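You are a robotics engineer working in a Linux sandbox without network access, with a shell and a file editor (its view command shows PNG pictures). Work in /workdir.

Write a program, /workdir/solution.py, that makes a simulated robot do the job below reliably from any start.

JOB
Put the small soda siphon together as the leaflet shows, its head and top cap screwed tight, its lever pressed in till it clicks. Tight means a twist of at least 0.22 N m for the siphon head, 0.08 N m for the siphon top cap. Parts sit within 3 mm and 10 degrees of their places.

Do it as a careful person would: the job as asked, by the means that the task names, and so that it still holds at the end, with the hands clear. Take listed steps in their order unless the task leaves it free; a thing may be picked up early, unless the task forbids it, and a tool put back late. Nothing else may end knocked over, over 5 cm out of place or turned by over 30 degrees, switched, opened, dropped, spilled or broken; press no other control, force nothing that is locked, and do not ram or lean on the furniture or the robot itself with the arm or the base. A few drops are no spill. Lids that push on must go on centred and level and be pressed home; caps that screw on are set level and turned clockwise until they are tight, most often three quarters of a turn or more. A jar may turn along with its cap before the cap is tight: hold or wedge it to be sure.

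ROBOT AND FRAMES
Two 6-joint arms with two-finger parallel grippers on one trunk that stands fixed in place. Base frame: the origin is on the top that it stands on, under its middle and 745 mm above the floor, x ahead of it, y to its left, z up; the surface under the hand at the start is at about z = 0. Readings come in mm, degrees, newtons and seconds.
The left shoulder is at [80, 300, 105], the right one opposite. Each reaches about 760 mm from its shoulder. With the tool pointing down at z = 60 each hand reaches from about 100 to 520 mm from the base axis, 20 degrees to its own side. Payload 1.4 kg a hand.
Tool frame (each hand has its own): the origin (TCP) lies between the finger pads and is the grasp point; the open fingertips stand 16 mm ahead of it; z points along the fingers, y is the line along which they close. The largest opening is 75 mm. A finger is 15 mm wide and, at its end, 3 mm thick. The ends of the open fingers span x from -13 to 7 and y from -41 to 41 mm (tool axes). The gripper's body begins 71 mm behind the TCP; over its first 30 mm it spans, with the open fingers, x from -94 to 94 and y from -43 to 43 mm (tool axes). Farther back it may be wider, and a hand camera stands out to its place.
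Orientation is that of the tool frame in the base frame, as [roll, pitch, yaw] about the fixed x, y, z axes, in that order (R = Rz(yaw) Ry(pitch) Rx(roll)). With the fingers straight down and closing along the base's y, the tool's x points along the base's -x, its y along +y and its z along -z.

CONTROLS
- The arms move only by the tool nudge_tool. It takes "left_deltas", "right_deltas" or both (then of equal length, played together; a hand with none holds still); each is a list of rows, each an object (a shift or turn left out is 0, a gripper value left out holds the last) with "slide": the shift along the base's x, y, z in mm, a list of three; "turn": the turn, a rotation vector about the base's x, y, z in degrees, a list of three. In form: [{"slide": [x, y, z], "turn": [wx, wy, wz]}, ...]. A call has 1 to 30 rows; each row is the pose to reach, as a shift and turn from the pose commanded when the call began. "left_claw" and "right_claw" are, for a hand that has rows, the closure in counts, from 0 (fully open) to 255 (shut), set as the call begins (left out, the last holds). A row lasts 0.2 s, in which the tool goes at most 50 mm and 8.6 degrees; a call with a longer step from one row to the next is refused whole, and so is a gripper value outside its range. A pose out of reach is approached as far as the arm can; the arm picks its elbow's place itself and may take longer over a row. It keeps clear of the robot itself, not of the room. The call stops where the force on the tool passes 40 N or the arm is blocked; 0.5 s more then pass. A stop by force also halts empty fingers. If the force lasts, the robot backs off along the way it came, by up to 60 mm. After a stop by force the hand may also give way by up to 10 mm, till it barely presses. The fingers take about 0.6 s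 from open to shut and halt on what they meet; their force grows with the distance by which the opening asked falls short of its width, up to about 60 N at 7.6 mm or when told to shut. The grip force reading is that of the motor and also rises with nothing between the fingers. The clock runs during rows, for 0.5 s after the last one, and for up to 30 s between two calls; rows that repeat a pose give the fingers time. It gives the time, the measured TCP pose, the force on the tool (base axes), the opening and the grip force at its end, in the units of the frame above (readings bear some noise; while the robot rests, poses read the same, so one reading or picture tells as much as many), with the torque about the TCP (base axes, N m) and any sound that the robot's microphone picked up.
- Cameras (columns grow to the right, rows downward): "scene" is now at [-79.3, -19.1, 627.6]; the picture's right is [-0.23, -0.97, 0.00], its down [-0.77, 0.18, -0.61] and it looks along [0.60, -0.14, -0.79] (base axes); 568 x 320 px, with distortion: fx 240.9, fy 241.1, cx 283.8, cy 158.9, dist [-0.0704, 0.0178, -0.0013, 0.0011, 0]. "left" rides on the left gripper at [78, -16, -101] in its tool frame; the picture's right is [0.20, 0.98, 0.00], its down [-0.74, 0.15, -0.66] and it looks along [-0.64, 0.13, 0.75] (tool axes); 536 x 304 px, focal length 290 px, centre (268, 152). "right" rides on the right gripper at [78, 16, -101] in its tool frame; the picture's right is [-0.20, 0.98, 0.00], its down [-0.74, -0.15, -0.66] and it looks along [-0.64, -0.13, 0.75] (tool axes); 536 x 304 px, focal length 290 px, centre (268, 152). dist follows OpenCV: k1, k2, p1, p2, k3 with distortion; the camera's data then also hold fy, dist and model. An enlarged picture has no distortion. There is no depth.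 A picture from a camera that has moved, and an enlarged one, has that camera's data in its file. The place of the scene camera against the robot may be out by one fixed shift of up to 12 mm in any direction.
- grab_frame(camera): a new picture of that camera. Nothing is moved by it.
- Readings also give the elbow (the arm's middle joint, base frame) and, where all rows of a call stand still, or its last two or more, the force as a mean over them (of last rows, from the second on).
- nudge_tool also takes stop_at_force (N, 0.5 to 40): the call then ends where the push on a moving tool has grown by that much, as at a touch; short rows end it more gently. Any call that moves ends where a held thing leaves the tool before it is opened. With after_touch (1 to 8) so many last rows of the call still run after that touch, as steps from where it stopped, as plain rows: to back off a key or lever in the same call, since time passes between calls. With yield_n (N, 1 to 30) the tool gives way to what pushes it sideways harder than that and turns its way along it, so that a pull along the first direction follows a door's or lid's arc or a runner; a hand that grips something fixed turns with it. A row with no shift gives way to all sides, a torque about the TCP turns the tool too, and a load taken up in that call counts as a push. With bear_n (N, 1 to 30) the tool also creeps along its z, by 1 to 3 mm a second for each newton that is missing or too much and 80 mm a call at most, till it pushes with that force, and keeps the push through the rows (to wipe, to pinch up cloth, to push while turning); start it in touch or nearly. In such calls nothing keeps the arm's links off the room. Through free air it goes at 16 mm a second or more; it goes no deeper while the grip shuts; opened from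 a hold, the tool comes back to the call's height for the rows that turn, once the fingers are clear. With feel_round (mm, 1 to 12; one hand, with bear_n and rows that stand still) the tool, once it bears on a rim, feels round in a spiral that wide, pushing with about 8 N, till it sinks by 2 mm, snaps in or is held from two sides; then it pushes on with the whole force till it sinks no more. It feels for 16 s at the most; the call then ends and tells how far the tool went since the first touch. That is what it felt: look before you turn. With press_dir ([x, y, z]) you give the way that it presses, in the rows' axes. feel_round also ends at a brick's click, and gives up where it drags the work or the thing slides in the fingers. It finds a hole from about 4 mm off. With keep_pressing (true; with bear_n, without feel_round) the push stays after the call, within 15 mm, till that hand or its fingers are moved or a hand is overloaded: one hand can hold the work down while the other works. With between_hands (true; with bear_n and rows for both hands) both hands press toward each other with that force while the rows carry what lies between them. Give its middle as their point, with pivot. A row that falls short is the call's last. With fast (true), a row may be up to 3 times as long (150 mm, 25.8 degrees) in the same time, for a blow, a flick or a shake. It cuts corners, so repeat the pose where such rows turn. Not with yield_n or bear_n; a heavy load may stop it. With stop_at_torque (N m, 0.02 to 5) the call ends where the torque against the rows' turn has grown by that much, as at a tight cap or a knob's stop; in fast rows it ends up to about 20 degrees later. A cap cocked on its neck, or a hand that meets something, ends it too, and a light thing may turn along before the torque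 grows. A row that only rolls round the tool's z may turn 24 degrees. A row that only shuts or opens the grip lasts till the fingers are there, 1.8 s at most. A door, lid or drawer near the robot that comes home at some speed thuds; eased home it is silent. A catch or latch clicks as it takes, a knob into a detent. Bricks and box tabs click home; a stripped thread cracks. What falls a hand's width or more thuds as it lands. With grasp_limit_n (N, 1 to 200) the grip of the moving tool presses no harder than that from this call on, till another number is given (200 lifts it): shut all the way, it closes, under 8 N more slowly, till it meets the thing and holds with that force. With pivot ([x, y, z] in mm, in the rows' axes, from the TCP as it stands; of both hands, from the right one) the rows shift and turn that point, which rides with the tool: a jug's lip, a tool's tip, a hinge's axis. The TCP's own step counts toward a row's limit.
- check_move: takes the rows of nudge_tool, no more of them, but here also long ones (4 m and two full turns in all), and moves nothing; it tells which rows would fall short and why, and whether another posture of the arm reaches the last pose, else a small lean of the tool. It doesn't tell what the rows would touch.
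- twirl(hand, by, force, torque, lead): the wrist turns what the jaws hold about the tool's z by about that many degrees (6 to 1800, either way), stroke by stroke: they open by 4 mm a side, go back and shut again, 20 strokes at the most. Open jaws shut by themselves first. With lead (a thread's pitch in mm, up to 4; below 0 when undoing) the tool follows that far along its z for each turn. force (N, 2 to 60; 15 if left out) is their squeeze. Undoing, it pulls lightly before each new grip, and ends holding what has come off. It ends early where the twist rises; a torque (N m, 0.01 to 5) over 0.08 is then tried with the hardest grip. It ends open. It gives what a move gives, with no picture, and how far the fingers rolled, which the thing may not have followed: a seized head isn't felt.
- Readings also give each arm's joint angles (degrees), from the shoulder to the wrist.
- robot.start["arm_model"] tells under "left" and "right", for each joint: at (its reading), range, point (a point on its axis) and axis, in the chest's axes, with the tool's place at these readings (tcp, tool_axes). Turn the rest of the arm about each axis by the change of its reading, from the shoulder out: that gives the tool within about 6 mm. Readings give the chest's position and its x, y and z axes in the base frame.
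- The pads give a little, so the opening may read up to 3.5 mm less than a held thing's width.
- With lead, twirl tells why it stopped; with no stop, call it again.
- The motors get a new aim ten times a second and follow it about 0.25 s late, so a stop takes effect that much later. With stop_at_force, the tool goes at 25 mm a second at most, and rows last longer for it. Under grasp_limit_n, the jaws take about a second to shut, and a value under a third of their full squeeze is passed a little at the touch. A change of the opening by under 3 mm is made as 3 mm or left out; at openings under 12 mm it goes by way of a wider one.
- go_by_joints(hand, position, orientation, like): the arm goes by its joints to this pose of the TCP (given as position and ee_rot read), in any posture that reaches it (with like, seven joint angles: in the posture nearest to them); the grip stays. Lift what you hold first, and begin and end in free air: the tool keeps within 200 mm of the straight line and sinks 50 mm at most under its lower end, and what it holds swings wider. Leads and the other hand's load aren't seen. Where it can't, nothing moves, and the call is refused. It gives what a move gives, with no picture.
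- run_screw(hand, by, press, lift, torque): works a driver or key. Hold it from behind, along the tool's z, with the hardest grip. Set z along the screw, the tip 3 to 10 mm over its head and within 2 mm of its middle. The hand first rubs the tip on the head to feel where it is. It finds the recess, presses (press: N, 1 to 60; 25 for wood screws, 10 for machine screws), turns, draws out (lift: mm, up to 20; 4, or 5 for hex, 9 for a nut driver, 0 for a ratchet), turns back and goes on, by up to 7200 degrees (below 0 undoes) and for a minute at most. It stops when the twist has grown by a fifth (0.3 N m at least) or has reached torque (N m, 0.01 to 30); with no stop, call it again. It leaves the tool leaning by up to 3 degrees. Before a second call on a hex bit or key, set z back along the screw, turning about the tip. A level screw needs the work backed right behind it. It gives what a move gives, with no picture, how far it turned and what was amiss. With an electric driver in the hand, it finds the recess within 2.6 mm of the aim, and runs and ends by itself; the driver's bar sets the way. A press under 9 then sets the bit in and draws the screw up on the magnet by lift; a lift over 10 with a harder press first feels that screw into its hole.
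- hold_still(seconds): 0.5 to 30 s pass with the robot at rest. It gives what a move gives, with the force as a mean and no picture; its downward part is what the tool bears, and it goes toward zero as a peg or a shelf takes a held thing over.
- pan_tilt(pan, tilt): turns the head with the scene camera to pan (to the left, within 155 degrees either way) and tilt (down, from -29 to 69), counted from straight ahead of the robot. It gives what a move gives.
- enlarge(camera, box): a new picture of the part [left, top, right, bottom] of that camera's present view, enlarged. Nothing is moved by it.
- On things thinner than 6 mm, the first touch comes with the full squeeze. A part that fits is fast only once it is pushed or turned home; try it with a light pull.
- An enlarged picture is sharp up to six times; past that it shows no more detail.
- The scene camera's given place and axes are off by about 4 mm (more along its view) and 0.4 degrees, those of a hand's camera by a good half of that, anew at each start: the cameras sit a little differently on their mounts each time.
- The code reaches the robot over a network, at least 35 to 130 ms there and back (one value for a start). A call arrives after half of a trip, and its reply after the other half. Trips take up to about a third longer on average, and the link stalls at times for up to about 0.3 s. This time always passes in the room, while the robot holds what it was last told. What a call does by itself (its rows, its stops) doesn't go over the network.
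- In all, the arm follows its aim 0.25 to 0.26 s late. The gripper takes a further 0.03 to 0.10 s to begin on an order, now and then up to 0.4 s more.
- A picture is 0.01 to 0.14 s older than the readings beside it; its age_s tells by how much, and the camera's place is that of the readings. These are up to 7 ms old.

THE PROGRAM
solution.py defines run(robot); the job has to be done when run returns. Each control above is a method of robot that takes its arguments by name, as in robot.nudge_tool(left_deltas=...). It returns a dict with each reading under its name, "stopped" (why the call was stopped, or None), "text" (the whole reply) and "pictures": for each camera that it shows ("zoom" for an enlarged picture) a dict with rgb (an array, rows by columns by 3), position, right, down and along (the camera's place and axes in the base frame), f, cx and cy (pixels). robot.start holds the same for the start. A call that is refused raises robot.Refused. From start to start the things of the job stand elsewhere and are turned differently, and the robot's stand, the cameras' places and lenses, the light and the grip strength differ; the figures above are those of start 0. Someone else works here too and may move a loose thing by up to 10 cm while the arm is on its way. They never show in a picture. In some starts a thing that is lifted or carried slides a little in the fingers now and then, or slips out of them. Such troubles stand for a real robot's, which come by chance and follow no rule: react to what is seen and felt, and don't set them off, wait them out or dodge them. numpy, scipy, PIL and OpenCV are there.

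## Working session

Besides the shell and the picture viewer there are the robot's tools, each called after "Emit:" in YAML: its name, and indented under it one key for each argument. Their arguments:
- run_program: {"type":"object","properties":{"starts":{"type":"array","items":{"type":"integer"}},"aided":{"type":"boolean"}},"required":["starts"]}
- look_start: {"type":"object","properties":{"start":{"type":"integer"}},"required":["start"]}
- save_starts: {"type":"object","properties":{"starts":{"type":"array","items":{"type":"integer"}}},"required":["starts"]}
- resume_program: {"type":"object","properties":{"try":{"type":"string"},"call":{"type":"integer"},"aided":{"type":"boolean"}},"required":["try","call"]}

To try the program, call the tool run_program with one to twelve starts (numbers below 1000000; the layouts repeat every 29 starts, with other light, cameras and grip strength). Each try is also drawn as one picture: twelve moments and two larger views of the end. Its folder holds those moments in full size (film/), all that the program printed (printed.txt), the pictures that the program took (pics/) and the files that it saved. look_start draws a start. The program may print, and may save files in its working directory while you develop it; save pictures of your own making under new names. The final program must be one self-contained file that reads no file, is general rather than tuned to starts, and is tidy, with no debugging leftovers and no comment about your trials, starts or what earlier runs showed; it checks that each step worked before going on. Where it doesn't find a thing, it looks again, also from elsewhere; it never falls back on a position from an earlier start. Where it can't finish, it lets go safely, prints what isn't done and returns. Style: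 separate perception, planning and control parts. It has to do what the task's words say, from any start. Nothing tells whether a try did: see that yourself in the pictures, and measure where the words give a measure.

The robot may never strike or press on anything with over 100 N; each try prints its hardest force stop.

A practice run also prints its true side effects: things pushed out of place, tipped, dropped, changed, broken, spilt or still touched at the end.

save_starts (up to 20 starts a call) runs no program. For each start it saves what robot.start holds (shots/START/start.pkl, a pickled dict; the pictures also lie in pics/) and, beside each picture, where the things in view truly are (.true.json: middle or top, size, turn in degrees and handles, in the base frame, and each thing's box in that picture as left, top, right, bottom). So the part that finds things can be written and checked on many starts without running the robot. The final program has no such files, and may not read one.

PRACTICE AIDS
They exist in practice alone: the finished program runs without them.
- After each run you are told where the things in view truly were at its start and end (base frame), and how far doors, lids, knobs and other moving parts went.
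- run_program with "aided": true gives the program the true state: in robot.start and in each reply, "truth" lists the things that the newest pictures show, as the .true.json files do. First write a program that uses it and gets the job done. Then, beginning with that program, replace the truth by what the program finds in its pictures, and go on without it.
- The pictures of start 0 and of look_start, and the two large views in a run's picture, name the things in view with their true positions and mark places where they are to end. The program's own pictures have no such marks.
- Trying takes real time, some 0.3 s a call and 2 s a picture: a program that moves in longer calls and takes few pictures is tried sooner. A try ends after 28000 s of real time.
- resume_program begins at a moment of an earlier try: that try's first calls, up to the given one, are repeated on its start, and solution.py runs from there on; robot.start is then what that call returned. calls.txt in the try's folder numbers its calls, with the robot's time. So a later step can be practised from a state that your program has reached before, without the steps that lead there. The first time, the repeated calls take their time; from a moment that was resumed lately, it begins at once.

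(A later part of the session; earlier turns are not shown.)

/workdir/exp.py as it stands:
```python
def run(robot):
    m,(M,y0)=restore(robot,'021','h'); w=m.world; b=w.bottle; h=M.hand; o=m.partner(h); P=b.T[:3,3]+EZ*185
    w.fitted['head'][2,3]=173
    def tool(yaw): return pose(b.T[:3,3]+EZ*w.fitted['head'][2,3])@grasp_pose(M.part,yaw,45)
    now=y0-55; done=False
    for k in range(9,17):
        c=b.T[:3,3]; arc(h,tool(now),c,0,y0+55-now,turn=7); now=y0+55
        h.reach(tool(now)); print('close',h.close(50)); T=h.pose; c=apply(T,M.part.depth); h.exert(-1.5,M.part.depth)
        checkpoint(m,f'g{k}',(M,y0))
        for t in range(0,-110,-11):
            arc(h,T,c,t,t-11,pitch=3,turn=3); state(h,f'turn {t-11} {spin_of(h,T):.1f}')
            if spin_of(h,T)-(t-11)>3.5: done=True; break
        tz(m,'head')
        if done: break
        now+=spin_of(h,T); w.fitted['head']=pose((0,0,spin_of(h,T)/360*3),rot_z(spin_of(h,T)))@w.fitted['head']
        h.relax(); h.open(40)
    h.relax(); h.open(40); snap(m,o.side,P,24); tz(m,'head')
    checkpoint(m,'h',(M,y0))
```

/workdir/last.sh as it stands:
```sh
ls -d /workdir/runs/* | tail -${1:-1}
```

```bash
cd /workdir && cat $(sh last.sh)/out.txt | tail -60; ls; wc -l src/*.py exp.py
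```

```text
close 24.9
CHECKPOINT g9 call 365
turn -11 -10.4 t451.2 right p [300.94 -27.37 226.21] lag [-0.76  0.6  -0.16] E [ 0.14  0.28 -1.52 -0.18] F [ 0.9 -1.7  1.3] M [0.03 0.01 0.07] w 24.9 53.6 None {}
turn -22 -21.6 t452.9 right p [299.77 -27.72 226.2 ] lag [-0.71  0.22 -0.08] E [ 0.23  0.21 -1.74 -0.12] F [2.  0.7 3.8] M [-0.11 -0.05  0.05] w 24.9 53.5 None {}
turn -33 -32.6 t454.7 right p [298.01 -26.99 226.07] lag [-1.29  0.67 -0.11] E [ 0.16  0.07 -1.46 -0.08] F [1.7 0.1 3.1] M [ 0.   -0.05  0.06] w 24.9 53.9 None {}
turn -44 -43.1 t456.5 right p [297.12 -26.51 226.05] lag [-1.06  0.67 -0.01] E [ 0.34  0.44 -1.61 -0.19] F [-0.2 -0.9  3.3] M [ 0.   -0.03  0.11] w 24.9 54.0 None {}
turn -55 -53.9 t458.2 right p [295.44 -25.47 225.92] lag [-1.75  0.99 -0.06] E [ 0.27  0.19 -1.6  -0.21] F [1.1 0.2 3.4] M [ 0.01 -0.02  0.17] w 24.9 54.2 None {}
turn -66 -64.2 t460.0 right p [294.93 -24.56 225.94] lag [-1.44  0.99  0.01] E [-0.21  0.32 -1.53 -0.38] F [3.1 3.5 6.2] M [-0.23  0.02  0.43] w 24.9 53.7 None {}
turn -77 -74.5 t461.8 right p [291.29 -22.91 226.01] lag [-4.44  1.57  0.2 ] E [ 0.05  0.35 -2.03 -0.46] F [-1.9 -4.2 -0.9] M [-0.11 -0.13  0.52] w 24.4 53.6 None {}
turn -88 -84.3 t463.6 right p [289.77 -21.61 225.84] lag [-5.55  1.7   0.12] E [-0.28  0.52 -2.18 -0.74] F [ 0.6 -1.9  0.6] M [-0.18 -0.03  0.48] w 24.6 54.2 None {}
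      T ([312.0, -29.0, 202.0], 146.0, 1, [172.0, 232.0]) ([297.0, -18.0, 93.0], -17.0, 1)
  # 1 snap
      T ([314.0, -29.0, 202.0], 147.0, 0, [172.0, 231.0]) ([298.0, -18.0, 93.0], -17.0, 0)
CHECKPOINT h call 379
__pycache__
build.sh
dev.py
exp.py
last.sh
lg.py
m1.py
m10.py
m11.py
m12.py
m2.py
m3.py
m4.py
m5.py
m6.py
m7.py
m8.py
m9.py
m9b.py
mont.py
off.py
pics
plot.py
runs
shots
solution.py
src
start0
t1.py
t2.py
t3.py
tmp
tr.py
  197 src/a_geom.py
  167 src/b_shapes.py
  103 src/c_parts.py
  231 src/d_vision.py
  113 src/e_calib.py
   57 src/f_scene.py
  140 src/f_sight.py
  174 src/g_collide.py
  149 src/h_plan.py
  205 src/k_hand.py
  127 src/m_moves.py
  146 src/x_dev.py
   18 exp.py
 1827 total
```

```bash
cd /workdir && cat src/a_geom.py src/b_shapes.py src/c_parts.py
```

```text
import copy
import math
import time

import cv2
import numpy as np
from scipy import ndimage
from scipy.spatial.transform import Rotation

# =====================================================================================
# Geometry: poses are 4 x 4 matrices, lengths are millimetres, angles are degrees
# =====================================================================================

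SIDES = ('left', 'right')
EX, EY, EZ = np.eye(3)


def other(side):
    return 'right' if side == 'left' else 'left'


def unit(v):
    v = np.asarray(v, float)
    return v / max(np.linalg.norm(v), 1e-12)


def norm(v):
    return float(np.linalg.norm(v))


def wrap(angle):
    return (angle + 180.0) % 360.0 - 180.0


def cross(a, b):
    return np.array([a[1] * b[2] - a[2] * b[1], a[2] * b[0] - a[0] * b[2], a[0] * b[1] - a[1] * b[0]])


def rot(vector):
    """The rotation matrix of a rotation vector."""
    return cv2.Rodrigues(np.radians(np.asarray(vector, float)))[0]


def rotvec(matrix):
    return Rotation.from_matrix(matrix[:3, :3]).as_rotvec(degrees=True)


def rot_x(angle):
    c, s = math.cos(math.radians(angle)), math.sin(math.radians(angle))
    return np.array([[1, 0, 0], [0, c, -s], [0, s, c]])


def rot_y(angle):
    c, s = math.cos(math.radians(angle)), math.sin(math.radians(angle))
    return np.array([[c, 0, s], [0, 1, 0], [-s, 0, c]])


def rot_z(angle):
    c, s = math.cos(math.radians(angle)), math.sin(math.radians(angle))
    return np.array([[c, -s, 0], [s, c, 0], [0, 0, 1]])


def pose(position=(0, 0, 0), rotation=None):
    T = np.eye(4)
    T[:3, 3] = position
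    if rotation is not None:
        T[:3, :3] = rotation
    return T


def inv(T):
    return pose(-T[:3, :3].T @ T[:3, 3], T[:3, :3].T)


def apply(T, points):
    return np.asarray(points, float) @ T[:3, :3].T + T[:3, 3]


def shifted(T, by):
    return pose(T[:3, 3] + by, T[:3, :3])


def turned(T, rotation, about):
    """T turned by a rotation matrix about a point."""
    return pose(about + rotation @ (T[:3, 3] - about), rotation @ T[:3, :3])


def angle_between(a, b):
    return math.degrees(math.atan2(norm(cross(a, b)), float(np.dot(a, b))))


def align(a, b):
    """The smallest rotation that takes direction a to direction b."""
    axis = cross(unit(a), unit(b))
    if norm(axis) < 1e-9:
        if np.dot(a, b) > 0:
            return np.eye(3)
        axis = cross(a, EX if abs(unit(a)[0]) < 0.9 else EY)
    return rot(unit(axis) * angle_between(a, b))


def heading(v):
    return math.degrees(math.atan2(v[1], v[0]))


def direction(angle):
    return np.array([math.cos(math.radians(angle)), math.sin(math.radians(angle)), 0.0])


def gap(A, B):
    """Distance and angle between two poses."""
    cosine = (np.trace(A[:3, :3].T @ B[:3, :3]) - 1) / 2
    return norm(A[:3, 3] - B[:3, 3]), math.degrees(math.acos(min(1.0, max(-1.0, cosine))))


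def blend(A, B, t):
    turn = rotvec(B[:3, :3] @ A[:3, :3].T)
    return pose(A[:3, 3] + t * (B[:3, 3] - A[:3, 3]), rot(turn * t) @ A[:3, :3])


def hand_rotation(yaw, lean):
    """Fingers that close level and lean from straight down toward the heading yaw."""
    return rot_z(yaw) @ rot_y(180.0 - lean)


# =====================================================================================
# Kinematics: joints are (swing, shoulder, elbow, wrist pitch, wrist yaw, roll)
# =====================================================================================

ARM_BASE = {'left': np.array([60.0, 300.0, 105.0]), 'right': np.array([60.0, -300.0, 105.0])}
SHOULDER_OUT, UPPER_ARM, WRIST_LINK = 20.0, 264.0, 74.0
FOREARM, FOREARM_BEND = math.hypot(60, 245), math.degrees(math.atan2(60, 245))
WRIST_TO_TCP = np.array([44.0, 0.0, 166.3])
JOINT_LOW = np.array([-148.0, -88.0, 2.0, -88.0, -88.0, -118.0])
JOINT_HIGH = np.array([148.0, 118.0, 175.0, 88.0, 88.0, 118.0])
JOINT_SPRING = np.radians([80.0, 80.0, 80.0, 10.0, 10.0, 10.0])
JOINT_FRICTION = np.array([0.3, 0.45, 0.45, 0.05, 0.04, 0.04])


def joint_frames(side, q):
    """Frames at the shoulder, the elbow, the wrist's pitch joint, the wrist's middle and the TCP."""
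    swing = rot_z(q[0])
    shoulder = pose(ARM_BASE[side] + swing[:, 0] * SHOULDER_OUT, swing @ rot_y(q[1]))
    elbow = pose(apply(shoulder, (0, 0, UPPER_ARM)), swing @ rot_y(q[1] + q[2]))
    pitch = pose(apply(elbow, (-60, 0, 245)), swing @ rot_y(q[1] + q[2] + q[3]))
    wrist = pose(apply(pitch, (0, 0, WRIST_LINK)), pitch[:3, :3] @ rot_x(q[4]))
    tool = wrist[:3, :3] @ rot_z(q[5])
    return shoulder, elbow, pitch, wrist, pose(wrist[:3, 3] + tool @ WRIST_TO_TCP, tool)


def forward(side, q):
    return joint_frames(side, q)[-1]


def inverse(side, T):
    """The joint angles that reach a TCP pose, whatever their limits; None where the arm is too short."""
    w = T[:3, 3] - T[:3, :3] @ WRIST_TO_TCP - ARM_BASE[side]
    swing = heading(w)
    R = rot_z(-swing) @ T[:3, :3]
    yaw = math.degrees(math.asin(max(-1.0, min(1.0, -R[1, 2]))))
    pitch = math.degrees(math.atan2(R[0, 2], R[2, 2]))
    pitch += 360.0 if pitch < -60 else 0.0
    roll = math.degrees(math.atan2(R[1, 0], R[1, 1]))
    out = math.hypot(w[0], w[1]) - SHOULDER_OUT - WRIST_LINK * math.sin(math.radians(pitch))
    up = w[2] - WRIST_LINK * math.cos(math.radians(pitch))
    cosine = (out * out + up * up - UPPER_ARM ** 2 - FOREARM ** 2) / (2 * UPPER_ARM * FOREARM)
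    if abs(cosine) > 1:
        return None
    bend = math.acos(cosine)
    shoulder = math.degrees(math.atan2(out, up) - math.atan2(FOREARM * math.sin(bend), UPPER_ARM + FOREARM * cosine))
    elbow = math.degrees(bend) + FOREARM_BEND
    return np.array([swing, shoulder, elbow, pitch - shoulder - elbow, yaw, roll])


def levers(side, q, point):
    """Each joint's torque (N m) for a unit force (N) at a point of the tool's frame and for a unit torque, along x, y and z."""
    shoulder, elbow, pitch, wrist, tool = joint_frames(side, q)
    axes = np.array([EZ, shoulder[:3, 1], elbow[:3, 1], pitch[:3, 1], wrist[:3, 0], wrist[:3, 2]])
    centres = np.array([ARM_BASE[side]] + [F[:3, 3] for F in (shoulder, elbow, pitch, wrist, wrist)])
    return np.c_[np.cross(axes, apply(tool, point) - centres) / 1000, axes]


def joint_margin(q):
    """How far the nearest joint is from its limit, or the elbow from a straight arm."""
    if q is None:
        return -180.0
    return float(min(np.min(q - JOINT_LOW), np.min(JOINT_HIGH - q), q[2] - FOREARM_BEND - 12.0))


def read_joints(side, reply):
    j = reply[side + '_joint angles']
    s = -1.0 if side == 'left' else 1.0
    return np.array([s * j[0], j[1], j[3], j[4], s * (j[5] - 90.0), s * j[6]])


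def read_pose(side, reply):
    return pose(reply[side + '_position'], Rotation.from_euler('xyz', reply[side + '_ee_rot'], degrees=True).as_matrix())


# =====================================================================================
# Shapes: solids that know their inside and the edges that they show to an eye
# =====================================================================================

def _spaced(length, step):
    n = max(2, int(length / step))
    return (np.arange(n) + 0.5) / n


def _segment(a, b, step, weight=1.0):
    t = _spaced(norm(b - a), step)
    return a + t[:, None] * (b - a), np.tile(unit(b - a), (len(t), 1)), np.full(len(t), weight)


def _ring(r, z, step, weight=1.0):
    a = 2 * np.pi * _spaced(2 * np.pi * r, step)
    c, s = np.cos(a), np.sin(a)
    return np.c_[r * c, r * s, np.full(len(a), z)], np.c_[-s, c, 0 * a], np.full(len(a), weight)


def _limbs(r0, z0, r1, z1, eye, step, weight=1.0):
    """The two outlines of a cone's piece that stands on the z axis."""
    slope = (r1 - r0) / (z1 - z0)
    cosine = (r0 + slope * (eye[2] - z0)) / max(math.hypot(eye[0], eye[1]), 1e-6)
    if abs(cosine) >= 1:
        return []
    sides = [direction(heading(eye) + sign * math.degrees(math.acos(cosine))) for sign in (-1, 1)]
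    return [_segment(r0 * d + z0 * EZ, r1 * d + z1 * EZ, step, weight) for d in sides]


class Lathe:
    """A solid of revolution. Its profile is a list of (radius, height, weight of the ring's edge there)."""

    CELL = 0.1

    def __init__(self, profile, frame=None, outline=1.0):
        self.profile = np.array(profile, float)
        self.frame = np.eye(4) if frame is None else frame
        self.outline = outline
        self.low = self.profile[:, 1].min() - 1
        cells = (self.profile[:, :2] - (0, self.low)) / self.CELL
        self.raster = np.zeros((int(cells[:, 1].max()) + 10, int(cells[:, 0].max()) + 10), np.uint8)
        cv2.fillPoly(self.raster, [np.round(cells * 16).astype(np.int32)], 1, shift=4)
        self.raster = cv2.erode(self.raster, np.ones((3, 3), np.uint8))

    def inside(self, points):
        p = apply(inv(self.frame), points)
        col = np.minimum((np.hypot(p[..., 0], p[..., 1]) / self.CELL + 0.5).astype(int), self.raster.shape[1] - 1)
        row = np.clip(((p[..., 2] - self.low) / self.CELL + 0.5).astype(int), 0, self.raster.shape[0] - 1)
        return self.raster[row, col] > 0

    def edges(self, eye, step):
        eye = apply(inv(self.frame), eye)
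        found = [_ring(r, z, step, w) for r, z, w in self.profile if w > 0]
        for (r0, z0, _), (r1, z1, _) in zip(self.profile[:-1], self.profile[1:]):
            if z1 - z0 > 0.9 and self.outline:
                found += _limbs(r0, z0, r1, z1, eye, step, self.outline)
        return [(apply(self.frame, p), t @ self.frame[:3, :3].T, w) for p, t, w in found]


def rod(a, b, radius, end=0.0):
    a, b = np.array(a, float), np.array(b, float)
    length = norm(b - a)
    return Lathe([(0, 0, 0), (radius, 0, 0), (radius, length, end), (0, length, 0)], pose(a, align(EZ, b - a)))


class Block:
    """A convex solid between two end faces with the same number of corners."""

    def __init__(self, first, second, weight=1.0):
        self.first, self.second, self.weight = np.array(first, float), np.array(second, float), weight
        middle = np.vstack([self.first, self.second]).mean(0)
        n = len(self.first)
        faces = [self.first, self.second]
        faces += [np.array([self.first[i], self.first[(i + 1) % n], self.second[(i + 1) % n], self.second[i]]) for i in range(n)]
        self.planes = []
        for face in faces:
            normal = unit(cross(face[2] - face[0], face[-1] - face[1]))
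            normal *= np.sign(normal @ (face.mean(0) - middle))
            self.planes.append(np.append(normal, -normal @ face.mean(0)))
        self.planes = np.array(self.planes)

    def inside(self, points, skin=0.15):
        return (points @ self.planes[:, :3].T + self.planes[:, 3]).max(-1) < -skin

    def edges(self, eye, step):
        if not self.weight:
            return []
        pairs = list(zip(self.first, self.second))
        for face in (self.first, self.second):
            pairs += list(zip(face, np.roll(face, 1, 0)))
        return [_segment(a, b, step, self.weight) for a, b in pairs]


def box(x0, x1, y0, y1, z0, z1, weight=1.0):
    return Block(*[[(x, y0, z0), (x, y1, z0), (x, y1, z1), (x, y0, z1)] for x in (x0, x1)], weight)


class Shape:
    """Solids joined together, less a cut, with further straight edges."""

    RAY = np.cumsum(np.r_[0.5, 0.3 * 1.055 ** np.arange(56)])

    def __init__(self, solids, middle, cut=None, lines=()):
        self.solids, self.middle, self.cut = solids, np.array(middle, float), cut
        self.lines = np.array(lines, float)

    def inside(self, points):
        hit = np.any([s.inside(points) for s in self.solids], 0)
        return hit & ~self.cut.inside(points, -0.1) if self.cut else hit

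    def around(self, middle):
        """The same shape, to be fitted about another point."""
        twin = copy.copy(self)
        twin.middle = np.array(middle, float)
        return twin

    def hides(self, points, eye):
        ray = eye - points
        ray /= np.linalg.norm(ray, axis=1)[:, None]
        return self.inside(points[:, None] + self.RAY[None, :, None] * ray[:, None]).any(1)

    def edges(self, eye, step):
        """Points, tangents and weights of the edges that the eye sees."""
        found = [e for s in self.solids for e in s.edges(eye, step)] + [_segment(a, b, step) for a, b in self.lines]
        points, tangents, weights = (np.concatenate(c) for c in zip(*found))
        keep = ~self.hides(points, eye)
        if self.cut:
            keep &= ~self.cut.inside(points)
        return points[keep], tangents[keep], weights[keep]


class Group(Shape):
    """Shapes fixed to each other, each with its pose."""

    def __init__(self, members, middle):
        self.members, self.middle = members, np.array(middle, float)

    def inside(self, points):
        return np.any([shape.inside(apply(inv(T), points)) for shape, T in self.members], 0)

    def edges(self, eye, step):
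        found = []
        for shape, T in self.members:
            points, tangents, weights = shape.edges(apply(inv(T), eye), step)
            points, keep = apply(T, points), np.ones(len(points), bool)
            for cover, where in self.members:
                if cover is not shape and keep.any():
                    keep[keep] = ~cover.hides(apply(inv(where), points[keep]), apply(inv(where), eye))
            found.append((points[keep], tangents[keep] @ T[:3, :3].T, weights[keep]))
        return tuple(np.concatenate(c) for c in zip(*found))


class Squashed(Shape):
    """A soft shape, pressed together along its y to a share of its width."""

    def __init__(self, shape, share):
        self.shape, self.scale, self.middle = shape, np.array([1, share, 1]), shape.middle

    def inside(self, points):
        return self.shape.inside(points / self.scale)

    def edges(self, eye, step):
        points, tangents, weights = self.shape.edges(eye / self.scale, step)
        return points * self.scale, tangents * self.scale, weights


# =====================================================================================
# The parts. Each has its origin at its foot and z upward, as it sits in the siphon
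# =====================================================================================

def _head():
    body = Lathe([(0, 25, 0), (15.3, 25, 0), (15.3, 1.2, 1), (16.3, 0, 0.6), (20, 0, 1), (20, 30, 1), (13, 33, 0.7),
                  (13, 59, 1), (8.7, 59, 0.8), (8, 58, 0.4), (8, 34, 0), (0, 34, 0)])
    spout = [rod((14, 0, 24.8), (44, 0, 28.6), 4.0), rod((44, 0, 28.6), (55.5, 0, 13.5), 4.0, 1.0)]
    lines = [[(-12.6, -3.3, 46), (-12.6, 3.3, 46)]]
    for y in (-3.3, 3.3):
        lines += [[(-12.6, y, 46), (-12.6, y, 59)], [(-12.6, y, 59), (-8, y, 59)]]
    return Shape([body] + spout, (0, 0, 35), box(-20, -4, -3.3, 3.3, 46, 70), lines)


def _lever():
    ring = Lathe([(3.1, 0, 0), (7.2, 0, 1), (7.2, 4.4, 1), (3.1, 4.4, 1)])
    ends = [[(x, -6.6, 0), (x, 6.6, 0), (x, 6.6, top), (x, -6.6, top)] for x, top in ((20.3, 8.4), (60, 14))]
    return Shape([ring, box(6, 21, -2.65, 2.65, 0, 4.4), Block(*ends)], (22, 0, 4))


SHAPES = {
    'bottle': Shape([Lathe([(0, 0, 0), (31, 0, 0.3), (33, 3, 0), (33, 121, 0), (28.8, 137, 0), (14.1, 156.6, 0), (14.1, 172, 0),
                            (14.9, 172, 1), (14.9, 183.5, 0.7), (14.3, 185, 0.5), (9.3, 185, 0.4), (9, 160, 0), (0, 160, 0)])],
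                    (0, 0, 178)),
    'seal': Shape([Lathe([(4.5, 0, 0), (8.5, 0, 1), (8.5, 6, 0), (14, 6, 1), (14, 11, 1), (5.6, 11, 0.7), (4.5, 10, 1)])], (0, 0, 8)),
    'tube': Shape([Lathe([(0, 0, 0), (2.8, 0, 1), (4, 4, 0), (4, 165, 0), (10.8, 165, 1), (10.8, 168, 1), (6, 168, 0.5), (6, 175, 0.5),
                          (5, 176, 0.5), (0, 176, 0)])], (0, 0, 168)),
    'head': _head(),
    'plunger': Shape([Lathe([(0, 0, 0), (6.8, 0, 1), (6.8, 3, 0), (7, 3, 1), (7, 12.2, 1), (2.55, 12.2, 0.5), (2.55, 37.1, 0.5),
                             (1.7, 38, 0.5), (0, 38, 0)])], (0, 0, 15)),
    'lever': _lever(),
    'spring': Shape([Lathe([(5.0, 0, 0), (6.4, 0, 1), (6.4, 15, 1), (5.0, 15, 1)])], (0, 0, 7.5)),
    'cap': Shape([Lathe([(0, 0, 0), (17, 0, 1), (17, 23.2, 1), (12, 25.7, 0), (6, 27.4, 0), (0, 28, 0)])], (0, 0, 14)),
    'stand': Shape([Lathe([(0, 0, 0), (40, 0, 1), (40, 10, 0.5), (38, 12, 0.5), (21, 12, 0.5), (21, 50, 1), (5, 50, 0.5)])], (0, 0, 25)),
}


def finger_shape(opening, edges=False):
    """Both fingers in the tool's frame: as a cover for what lies behind them, or with the edges that their camera sees."""
    solids, lines = [], []
    for s in (-1, 1):
        def at(x, out, z):
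            return x, s * (opening / 2 + out), z

        def section(back, z, inner, outer):
            return [at(back, inner, z), at(6.3, inner, z), at(6.3, outer, z), at(back, outer, z)]
        if edges:
            outer = [at(5.85, 2.75, 14.3), at(5.85, 7.5, -12.2), at(5.9, 25.1, -54.3), at(5.9, 25.1, -62.2)]
            lines += list(zip(outer, outer[1:]))
            if opening > 40:
                lines += [(at(5.85, -0.4, 14.3), at(-7.7, 0, 14.3)), (at(-7.7, 0, 14.3), at(-42, 1.65, -25.7))]
        else:
            middle = section(-31, -12, 0.5, 8.2)
            solids += [Block(section(-7.7, 15, -0.4, 3.2), middle, 0), Block(middle, section(-75, -62, 2.5, 29), 0)]
    return Shape(solids or [box(0, 1, 0, 1, -200, -199, 0)], (0, 0, -5), lines=lines)


def _stack(radius, low, high, step=None):
    heights = np.linspace(low, high, max(2, int((high - low) / (step or 0.8 * radius)) + 2))
    return [(0, 0, z, radius) for z in heights]


def _wreath(radius, size, z, count=8):
    return [(*(radius - size) * direction(360 * k / count)[:2], z, size) for k in range(count)]


class Part:
    """A part: the balls that cover it, where and how hard it is gripped, and the height of its foot in the finished siphon."""

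    def __init__(self, name, balls, width, grip, depth, squeeze, leans, seat, entry, weight=0.0, centre=(0, 0, 0)):
        self.name, self.shape, self.balls = name, SHAPES[name], np.array(balls, float)
        self.width, self.grip, self.depth, self.squeeze = width, np.array(grip, float), np.array(depth, float), squeeze
        self.leans, self.seat, self.entry = leans, seat, entry
        self.weight, self.centre = weight, centre
        self.round = name not in ('head', 'lever')


PARTS = {part.name: part for part in [
    Part('bottle', _stack(34, 30, 118, 15) + _wreath(34, 12, 11) + [(0, 0, 140, 22)] + _stack(15.5, 160, 172) + _wreath(15.5, 6, 180, 6),
         width=66, grip=(0, 0, 106), depth=(-1, 0, 5), squeeze=50, leans=(60, 68, 76), seat=0, entry=0, weight=3.8, centre=(0, 0, 80)),
    Part('seal', _wreath(14, 4, 7.5) + [(0, 0, 5.5, 5.5)],
         width=28, grip=(0, 0, 9.2), depth=(2, 0, 12.5), squeeze=15, leans=(26, 32, 38), seat=179, entry=185),
    Part('tube', _stack(4.5, 4.5, 160, 8) + [(0, 0, 167, 11)],
         width=12, grip=(0, 0, 173.5), depth=(2.5, 0, 10.5), squeeze=25, leans=(60, 66, 72), seat=25, entry=190),
    Part('head', _wreath(20.5, 9, 8) + _wreath(20.5, 9, 23) + _stack(13.5, 36, 47) + _wreath(13.5, 5, 55, 6)
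         + [(26, 0, 26.5, 5), (35, 0, 27.5, 5), (44, 0, 28, 5), (49, 0, 22, 5), (55, 0, 15, 5.5)],
         width=26, grip=(0, 0, 49), depth=(-1, 0, 8), squeeze=45, leans=(40, 50, 60), seat=168, entry=201, weight=0.7, centre=(3, 0, 25)),
    Part('plunger', [(0, 0, 6.5, 7.5)] + _stack(3, 15, 35, 5),
         width=5.1, grip=(0, 0, 33.5), depth=(1, 0, 10.5), squeeze=20, leans=(36, 41, 47), seat=202, entry=227),
    Part('lever', _wreath(7.2, 3, 2.5, 5) + [(11, 0, 2.5, 3.5), (17, 0, 2.5, 3.5)] + [(x, 0, 6.5, 7.5) for x in (26, 35, 44, 54)],
         width=13.2, grip=(35, 0, 7.5), depth=(1, 0, 12), squeeze=45, leans=(36, 41, 47), seat=214, entry=240),
    Part('spring', [(0, 0, 6, 6.8), (0, 0, 10, 6.8)],
         width=12.8, grip=(0, 0, 12), depth=(1.5, 0, 11.5), squeeze=12, leans=(36, 41, 47), seat=218.5, entry=240),
    Part('cap', _wreath(17.3, 8, 7.5) + _wreath(17.3, 8, 18) + [(0, 0, 17, 11)],
         width=34, grip=(0, 0, 16), depth=(-1, 0, 7), squeeze=30, leans=(38, 44, 52), seat=219, entry=240),
]}


RESTS = {name: [np.eye(4)] for name in PARTS}
RESTS['head'] = [pose((0, 0, height), rot_y(tilt) @ rot_z(sign * roll)) for tilt, roll, height in ((103.6, 69, 26.5), (89.5, 73, 20))
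                 for sign in (1, -1)]
```

```bash
cd /workdir && cat src/d_vision.py src/e_calib.py src/f_scene.py
```

```text
# =====================================================================================
# Perception: fitting shapes to the edges in pictures
# =====================================================================================

TONES = np.array([[0.3, 0.5, 0.2], [1.1, -1.1, 0.0], [0.65, 0.65, -1.3]], np.float32).T


class View:
    """A picture with its camera. The camera's frame has x to the right, y down and z along the view."""

    def __init__(self, picture, frame=None):
        self.rgb = np.ascontiguousarray(picture['rgb'])
        self.frame = self.given_frame(picture) if frame is None else frame
        self.f = np.array([picture['f'], picture.get('fy', picture['f'])], float)
        self.centre = np.array([picture['cx'], picture['cy']], float) - 0.5
        self.dist = np.array(picture['dist'], float) if picture.get('dist') is not None else None
        self.size = np.array(self.rgb.shape[1::-1])
        self.covers = []
        self._tone = {}

    @staticmethod
    def given_frame(picture):
        u, _, vt = np.linalg.svd(np.array([picture['right'], picture['down'], picture['along']], float).T)
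        return pose(picture['position'], u @ vt)

    @property
    def eye(self):
        return self.frame[:3, 3]

    def project(self, points):
        p = (np.asarray(points, float) - self.eye) @ self.frame[:3, :3]
        xy = p[..., :2] / np.maximum(p[..., 2:], 1.0)
        if self.dist is not None:
            k1, k2, p1, p2, k3 = self.dist
            x, y = xy[..., 0], xy[..., 1]
            r2 = np.minimum(x * x + y * y, 4.0)
            scale = 1 + r2 * (k1 + r2 * (k2 + r2 * k3))
            xy = np.stack([x * scale + 2 * p1 * x * y + p2 * (r2 + 2 * x * x),
                           y * scale + p1 * (r2 + 2 * y * y) + 2 * p2 * x * y], -1)
        return xy * self.f + self.centre

    def ray(self, pixel):
        xy = (np.asarray(pixel, float) - self.centre) / self.f
        if self.dist is not None:
            xy = cv2.undistortPoints(xy.reshape(1, 1, 2), np.eye(3), self.dist).ravel()
        return unit(self.frame[:3, :3] @ np.append(xy, 1.0))

    def on_level(self, pixel, height):
        d = self.ray(pixel)
        return self.eye + d * (height - self.eye[2]) / min(d[2], -1e-3)

    def depth(self, point):
        return float((point - self.eye) @ self.frame[:3, 2])

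    def scale(self, point):
        """Pixels to the millimetre."""
        return self.f[0] / max(self.depth(point), 20.0)

    def holds(self, pixels, border=3):
        return np.all((pixels >= border) & (pixels <= self.size - 1 - border), -1)

    def smooth(self, blur):
        if blur not in self._tone:
            self._tone[blur] = cv2.GaussianBlur(self.rgb.astype(np.float32), (0, 0), blur) + 25.0
        return self._tone[blur]

    def tone(self, blur):
        """Brightness and two colour differences, all relative, so that the exposure matters little."""
        return np.log(self.smooth(blur)) @ TONES


class Edges:
    """The edges of a shape that one view should show."""

    def __init__(self, view, shape, T, spacing=5.0, covers=()):
        step = max(spacing / view.scale(apply(T, shape.middle)), 0.25)
        points, tangents, weights = shape.edges(apply(inv(T), view.eye), step)
        world = apply(T, points)
        keep = view.holds(view.project(world)) & ((world - view.eye) @ view.frame[:3, 2] > 5)
        for cover, where in list(covers) + view.covers:
            back = inv(where)
            if keep.any():
                keep[keep] = ~cover.hides(apply(back, world[keep]), apply(back, view.eye))
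        self.view, self.points, self.tangents, self.weights = view, points[keep], tangents[keep], weights[keep]

    def __len__(self):
        return len(self.points)

    def pixels(self, T):
        """Where the edge points lie in the picture, and the normals there."""
        at = self.view.project(apply(T, self.points))
        along = self.view.project(apply(T, self.points + 0.05 * self.tangents)) - at
        along /= np.maximum(np.linalg.norm(along, axis=1)[:, None], 1e-9)
        return at, np.c_[-along[:, 1], along[:, 0]]

    def search(self, T, reach):
        """Along each normal: the offset of the likeliest edge in the picture, and how clear that edge is."""
        at, normals = self.pixels(T)
        steps = np.arange(-math.ceil(reach) - 1.0, math.ceil(reach) + 1.01, 0.5)
        picture = self.view.smooth(0.8 if reach < 5 else 1.2)
        profile = 0
        for slide in (-2.0, 0.0, 2.0):
            grid = (at + slide * np.c_[normals[:, 1], -normals[:, 0]])[:, None] + steps[None, :, None] * normals[:, None]
            profile = profile + cv2.remap(picture, grid.astype(np.float32), None, cv2.INTER_LINEAR, borderMode=cv2.BORDER_REPLICATE) / 3
        slope = np.linalg.norm(((profile[:, 2:] - profile[:, :-2]) / profile.mean(1, keepdims=True)) @ TONES, axis=2)
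        peak = (slope[:, 1:-1] >= slope[:, :-2]) & (slope[:, 1:-1] > slope[:, 2:])
        clear = slope[:, 1:-1] ** 2 / (slope[:, 1:-1] ** 2 + 0.035 ** 2)
        best = np.argmax(peak * np.sqrt(slope[:, 1:-1]) * clear * np.exp(-(steps[2:-2] / reach) ** 2), 1)
        i = np.arange(len(at))
        a, b, c = slope[i, best], slope[i, best + 1], slope[i, best + 2]
        offset = steps[2:-2][best] + 0.25 * np.clip((a - c) / np.minimum(a - 2 * b + c, -1e-9), -1, 1)
        return at + offset[:, None] * normals, normals, clear[i, best] * peak[i, best]


class Fit:
    """A fitted pose, with the share of its edges that were found and its covariance (shift, turn)."""

    def __init__(self, T, score=0.0, count=0, covariance=None):
        self.T, self.score, self.count = T, score, count
        self.covariance = np.eye(6) * 1e4 if covariance is None else covariance

    @property
    def position(self):
        return self.T[:3, 3]

    @property
    def axis(self):
        return self.T[:3, 2]


def stiffness(shift=10.0, lean=5.0, spin=10.0, axis=EZ, rise=None):
    """The weight of a guess at a pose, from its spread across and along an axis."""
    along = np.outer(axis, axis)
    across = np.eye(3) - along
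    K = np.zeros((6, 6))
    K[:3, :3] = across / shift ** 2 + along / (shift if rise is None else rise) ** 2
    K[3:, 3:] = across / lean ** 2 + along / spin ** 2
    return K


def refine(views, shape, start, guess=None, K=None, reaches=(8, 5, 3, 2, 1.5), covers=()):
    """Move a shape till its edges lie on those of the pictures. The guess, with its weight K, steadies it."""
    T = start.copy()
    guess = start if guess is None else guess
    K = stiffness() if K is None else K
    H = K
    for reach in reaches:
        edges = [e for e in (Edges(v, shape, T, covers=covers) for v in views) if len(e) > 3]
        if not edges:
            return Fit(T)
        for _ in range(2):
            marks = [e.search(T, reach) for e in edges]
            for _ in range(3):
                middle = apply(T, shape.middle)
                H = K.copy()
                g = K @ np.r_[apply(guess, shape.middle) - middle, rotvec(guess[:3, :3] @ T[:3, :3].T)]
                for e, (target, normals, clear) in zip(edges, marks):
                    world = apply(T, e.points)
                    at = e.view.project(world)
                    miss = ((target - at) * normals).sum(1)
                    push = np.stack([((e.view.project(world + 0.01 * d) - at) * normals).sum(1) * 100 for d in np.eye(3)], 1)
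                    J = np.c_[push, np.radians(np.cross(world - middle, push))]
                    spread = 0.3 * reach
                    w = e.weights * clear / (1 + (miss / spread) ** 2) ** 2 / (spread + 0.5) ** 2
                    H += (J.T * w) @ J
                    g += J.T @ (w * miss)
                step = np.linalg.solve(H, g)
                T = shifted(turned(T, rot(step[3:]), middle), step[:3])
    score, count = judge(views, shape, T, covers)
    return Fit(T, score, count, np.linalg.inv(H))


def judge(views, shape, T, covers=()):
    """The share of a shape's edges that the pictures show in their places, and the number looked for."""
    found = total = 0.0
    for e in (Edges(v, shape, T, covers=covers) for v in views):
        if len(e):
            target, normals, clear = e.search(T, 3.0)
            miss = ((target - e.pixels(T)[0]) * normals).sum(1)
            found += float((e.weights * clear * np.exp(-(miss / 1.3) ** 2)).sum())
            total += float(e.weights.sum())
    return found / max(total, 8.0), total


def direction_maps(view, shrink):
    """For eight directions: how much like an edge across that direction each pixel of the shrunk picture is."""
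    key = ('directions', shrink)
    if key not in view._tone:
        tone = cv2.resize(view.tone(0.8 if shrink < 2 else 1.2), None, fx=1 / shrink, fy=1 / shrink, interpolation=cv2.INTER_AREA)
        gx, gy = (cv2.Sobel(tone, cv2.CV_32F, *d, scale=1 / 8) for d in ((1, 0), (0, 1)))
        xx, yy, xy = (gx * gx).sum(2), (gy * gy).sum(2), (gx * gy).sum(2)
        maps = []
        for a in np.arange(8) * np.pi / 8:
            across = (xx - yy) * math.cos(2 * a) + 2 * xy * math.sin(2 * a)
            likeness = np.maximum(across / (xx + yy + 0.035 ** 2), 0) ** 1.5
            maps.append(cv2.GaussianBlur(cv2.dilate(likeness.astype(np.float32), np.ones((2, 2), np.uint8)), (0, 0), 0.8))
        view._tone[key] = maps
    return view._tone[key]


def slide_search(view, shape, T, reach, shrink=2, covers=(), keep=2):
    """Slide a shape's edges over the picture by up to reach millimetres; gives the best (score, pose) pairs."""
    edges = Edges(view, shape, T, spacing=3.0 * shrink, covers=covers)
    if len(edges) < 8:
        return []
    middle = apply(T, shape.middle)
    n = min(int(reach * view.scale(middle) / shrink) + 1, 150)
    maps = [cv2.copyMakeBorder(m, n + 1, n + 1, n + 1, n + 1, cv2.BORDER_CONSTANT, value=0.15) for m in direction_maps(view, shrink)]
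    at, normals = edges.pixels(T)
    bins = np.round(np.arctan2(normals[:, 1], normals[:, 0]) * 8 / np.pi).astype(int) % 8
    total = np.zeros((2 * n + 1, 2 * n + 1), np.float32)
    for (x, y), b, w in zip(np.round((at + 0.5) / shrink).astype(int), bins, edges.weights):
        total += np.float32(w) * maps[b][y + 1:y + 2 * n + 2, x + 1:x + 2 * n + 2]
    total /= edges.weights.sum()
    found = []
    for _ in range(keep):
        y, x = np.unravel_index(np.argmax(total), total.shape)
        ray = view.ray(view.project(middle) + shrink * np.array([x - n, y - n]))
        found.append((float(total[y, x]), shifted(T, view.eye + ray * norm(middle - view.eye) - middle)))
        total[max(y - 3, 0):y + 4, max(x - 3, 0):x + 4] = 0
    return found


def locate(views, shape, guesses, reach, K, covers=(), tries=4, shrink=2):
    """Find a shape near any of the guessed poses. The first view is searched, and all of them fit it."""
    starts = [(score, T, guess) for guess in guesses for score, T in slide_search(views[0], shape, guess, reach, shrink, covers)]
    starts.sort(key=lambda s: -s[0])
    fits = [refine(views, shape, T, guess, K, covers=covers) for _, T, guess in starts[:tries]]
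    return max(fits, key=lambda f: f.score, default=Fit(guesses[0]))


# =====================================================================================
# Perception: where the hands truly are, learnt from things that stand on the table
# =====================================================================================

class ArmModel:
    """The errors of an arm's readings: six joint offsets, then a shift and a turn each of its base and of its tool."""

    MEAN = np.array([-0.15, 0.9, -0.2, 0, 0, 0, 0, 0, -3, -0.1, -0.8, -0.1, -0.9, 0.2, -2.5, 0, 0.4, 0])
    SPREAD = np.array([0.4, 0.5, 0.4, 2.5, 2.5, 2.5, 12, 12, 12, 0.4, 0.3, 0.3, 0.7, 0.7, 0.7, 0.25, 0.25, 0.25])

    def __init__(self, side):
        self.side = side
        self.set(self.MEAN.copy())

    def set(self, values):
        self.values, self.offsets = values, values[:6]
        self.base = shifted(turned(np.eye(4), rot(values[9:12]), ARM_BASE[self.side]), values[6:9])
        self.tool = pose(values[12:15], rot(values[15:18]))

    def true_pose(self, joints):
        return self.base @ forward(self.side, joints + self.offsets) @ self.tool

    def joints_for(self, T):
        """The joint readings at which the hand truly has this pose, or None."""
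        joints = inverse(self.side, inv(self.base) @ T @ inv(self.tool))
        return None if joints is None else joints - self.offsets

    def predict(self, joints, point, axis):
        """Where a point and a direction of the tool's frame truly are, and how these depend on the errors."""
        shoulder, elbow, pitch, wrist, tool = (self.base @ F for F in joint_frames(self.side, joints + self.offsets))
        T = tool @ self.tool
        foot = ARM_BASE[self.side] + self.values[6:9]
        point, axis = apply(T, point), T[:3, :3] @ axis
        hinges = [(self.base[:3, 2], foot)] + [(F[:3, 1], F[:3, 3]) for F in (shoulder, elbow, pitch)]
        hinges += [(wrist[:3, 0], wrist[:3, 3]), (wrist[:3, 2], wrist[:3, 3])]
        hinges += [(a, foot) for a in np.eye(3)] + [(a, T[:3, 3]) for a in T[:3, :3].T]
        axes, centres = (np.array(c) for c in zip(*hinges))
        turns = np.c_[np.radians(np.cross(axes, point - centres)), np.cross(axes, axis)[:, :2]]
        shifts = np.c_[np.vstack([np.eye(3), tool[:3, :3].T]), np.zeros((6, 2))]
        return np.r_[point, np.degrees(axis[:2])], np.vstack([turns[:6], shifts[:3], turns[6:9], shifts[3:], turns[9:]]).T


class Calibration:
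    """Both arms' errors, fitted to all sightings of landmarks: upright things of known height that have not moved."""

    FLOOR = np.diag(np.array([0.35, 0.35, 0.3, 0.2, 0.2]) ** 2)
    TILT = np.array([[1, 0, 0, 0, 0, 0], [0, 1, 0, 0, 0, 0], [0, 0, 1, 0, 0, 0], [0, 0, 0, 0, 1, 0], [0, 0, 0, -1, 0, 0]], float)
    COLUMNS = {'left': slice(0, 18), 'right': slice(18, 36)}

    def __init__(self):
        self.models = {side: ArmModel(side) for side in SIDES}
        self.landmarks, self.sightings = [], []
        self.covariance = None
        for side in SIDES:
            usual = pose((400, ARM_BASE[side][1], 110), hand_rotation(0, 0))
            mark = self.new_landmark(usual[:2, 3] + (-1.2, 0), 2.0)
            self.sightings.append((side, inverse(side, usual), np.zeros(3), -EZ, usual[2, 3] - 4, mark, np.diag([0.3, 0.3, 0.3, 0, 0])))
        self.solve(3)

    def new_landmark(self, place, spread=25.0):
        self.landmarks.append({'place': np.array(place[:2], float), 'first': np.array(place[:2], float), 'spread': spread})
        return len(self.landmarks) - 1

    def _linearise(self, side, joints, point, axis, height, mark):
        seen, slopes = self.models[side].predict(joints, point, axis)
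        J = np.zeros((5, 36 + 2 * len(self.landmarks)))
        J[:, self.COLUMNS[side]] = slopes
        J[:2, 36 + 2 * mark:38 + 2 * mark] = -np.eye(2)
        return seen - np.r_[self.landmarks[mark]['place'], height, 0, 0], J

    def solve(self, rounds=2):
        spread = np.r_[ArmModel.SPREAD, ArmModel.SPREAD, np.repeat([m['spread'] for m in self.landmarks], 2)]
        for _ in range(rounds):
            away = [self.models[side].values - ArmModel.MEAN for side in SIDES] + [m['place'] - m['first'] for m in self.landmarks]
            H, g = np.diag(spread ** -2), -np.concatenate(away) / spread ** 2
            for n, (*sighting, weight) in enumerate(self.sightings):
                miss, J = self._linearise(*sighting)
                if n < len(self.sightings) - 1 or _ > 0:
                    weight = weight / (1 + miss @ weight @ miss / 16)
                H += J.T @ weight @ J
                g -= J.T @ weight @ miss
            self.covariance = np.linalg.inv(H)
            step = self.covariance @ g
            for side in SIDES:
                self.models[side].set(self.models[side].values + step[self.COLUMNS[side]])
            for mark, move in zip(self.landmarks, step[36:].reshape(-1, 2)):
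                mark['place'] += move

    def add(self, side, joints, fit, middle, mark):
        """Learn from a fit of a standing thing. Gives its landmark: the old one, a new one if it moved, None if it is not standing."""
        back = inv(self.models[side].true_pose(joints))
        place = apply(fit.T, middle)
        sighting = side, joints, apply(back, place), back[:3, :3] @ fit.axis, middle[2]
        noise = self.TILT @ fit.covariance @ self.TILT.T * 4 + self.FLOOR
        for fresh in ([] if mark is None else [False]) + [True]:
            if fresh:
                mark = self.new_landmark(place)
                self.solve(1)
            miss, J = self._linearise(*sighting, mark)
            if miss @ np.linalg.solve(J @ self.covariance @ J.T + noise, miss) < 45:
                self.sightings.append((*sighting, mark, np.linalg.inv(noise)))
                self.solve()
                return mark
        return None

    def doubt(self, side, joints):
        """The standard errors of the TCP's place (mm) and of its lean (degrees)."""
        slopes = self.models[side].predict(joints, np.zeros(3), self.models[side].true_pose(joints)[2, :3])[1]
        columns = self.COLUMNS[side]
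        variance = np.diag(slopes @ self.covariance[columns, columns] @ slopes.T)
        return math.sqrt(variance[:3].sum()), math.sqrt(variance[3:].sum())


# =====================================================================================
# Perception: what is known of the things
# =====================================================================================

class Thing:
    """A part as last seen: its pose T on the table, or in_hand in the tool's frame, and how far off that may be."""

    def __init__(self, part):
        self.part, self.name, self.shape = part, part.name, part.shape
        self.T = self.in_hand = self.landmark = None
        self.doubt = 0.0

    @property
    def standing(self):
        return self.T[2, 2] > 0.98

    @property
    def middle(self):
        return apply(self.T, self.part.shape.middle)

    def place(self, T, doubt):
        self.T, self.doubt = T, doubt


def upright(T, about):
    """T set truly upright, by a turn about a point of its own frame."""
    return turned(T, align(T[:3, 2], EZ), apply(T, about))


class World:
    """The parts, the order in which they have been fitted, and the things that stay where they are."""

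    def __init__(self):
        self.things = {name: Thing(part) for name, part in PARTS.items()}
        self.bottle = self.things['bottle']
        self.fitted = {}
        self.fixtures = []
        self.stand = None

    def loose(self):
        return [thing for thing in self.things.values() if thing.T is not None and thing.name not in self.fitted]

    def members(self):
        """The siphon so far: its parts with their poses on the bottle."""
        return {'bottle': np.eye(4), **self.fitted}

    def siphon_shape(self):
        shown = {name: T for name, T in self.members().items() if 'head' not in self.fitted or name not in ('seal', 'tube')}
        top = max(T[2, 3] + PARTS[name].balls[:, 2].max() for name, T in shown.items() if name != 'plunger')
        return Group([(SHAPES[name], T) for name, T in shown.items()], (0, 0, top - 3))

    def balls_of(self, thing):
        if thing is self.bottle:
            return np.vstack([moved_balls(thing.T @ T, PARTS[name].balls) for name, T in self.members().items()])
        return moved_balls(thing.T, thing.part.balls)
```

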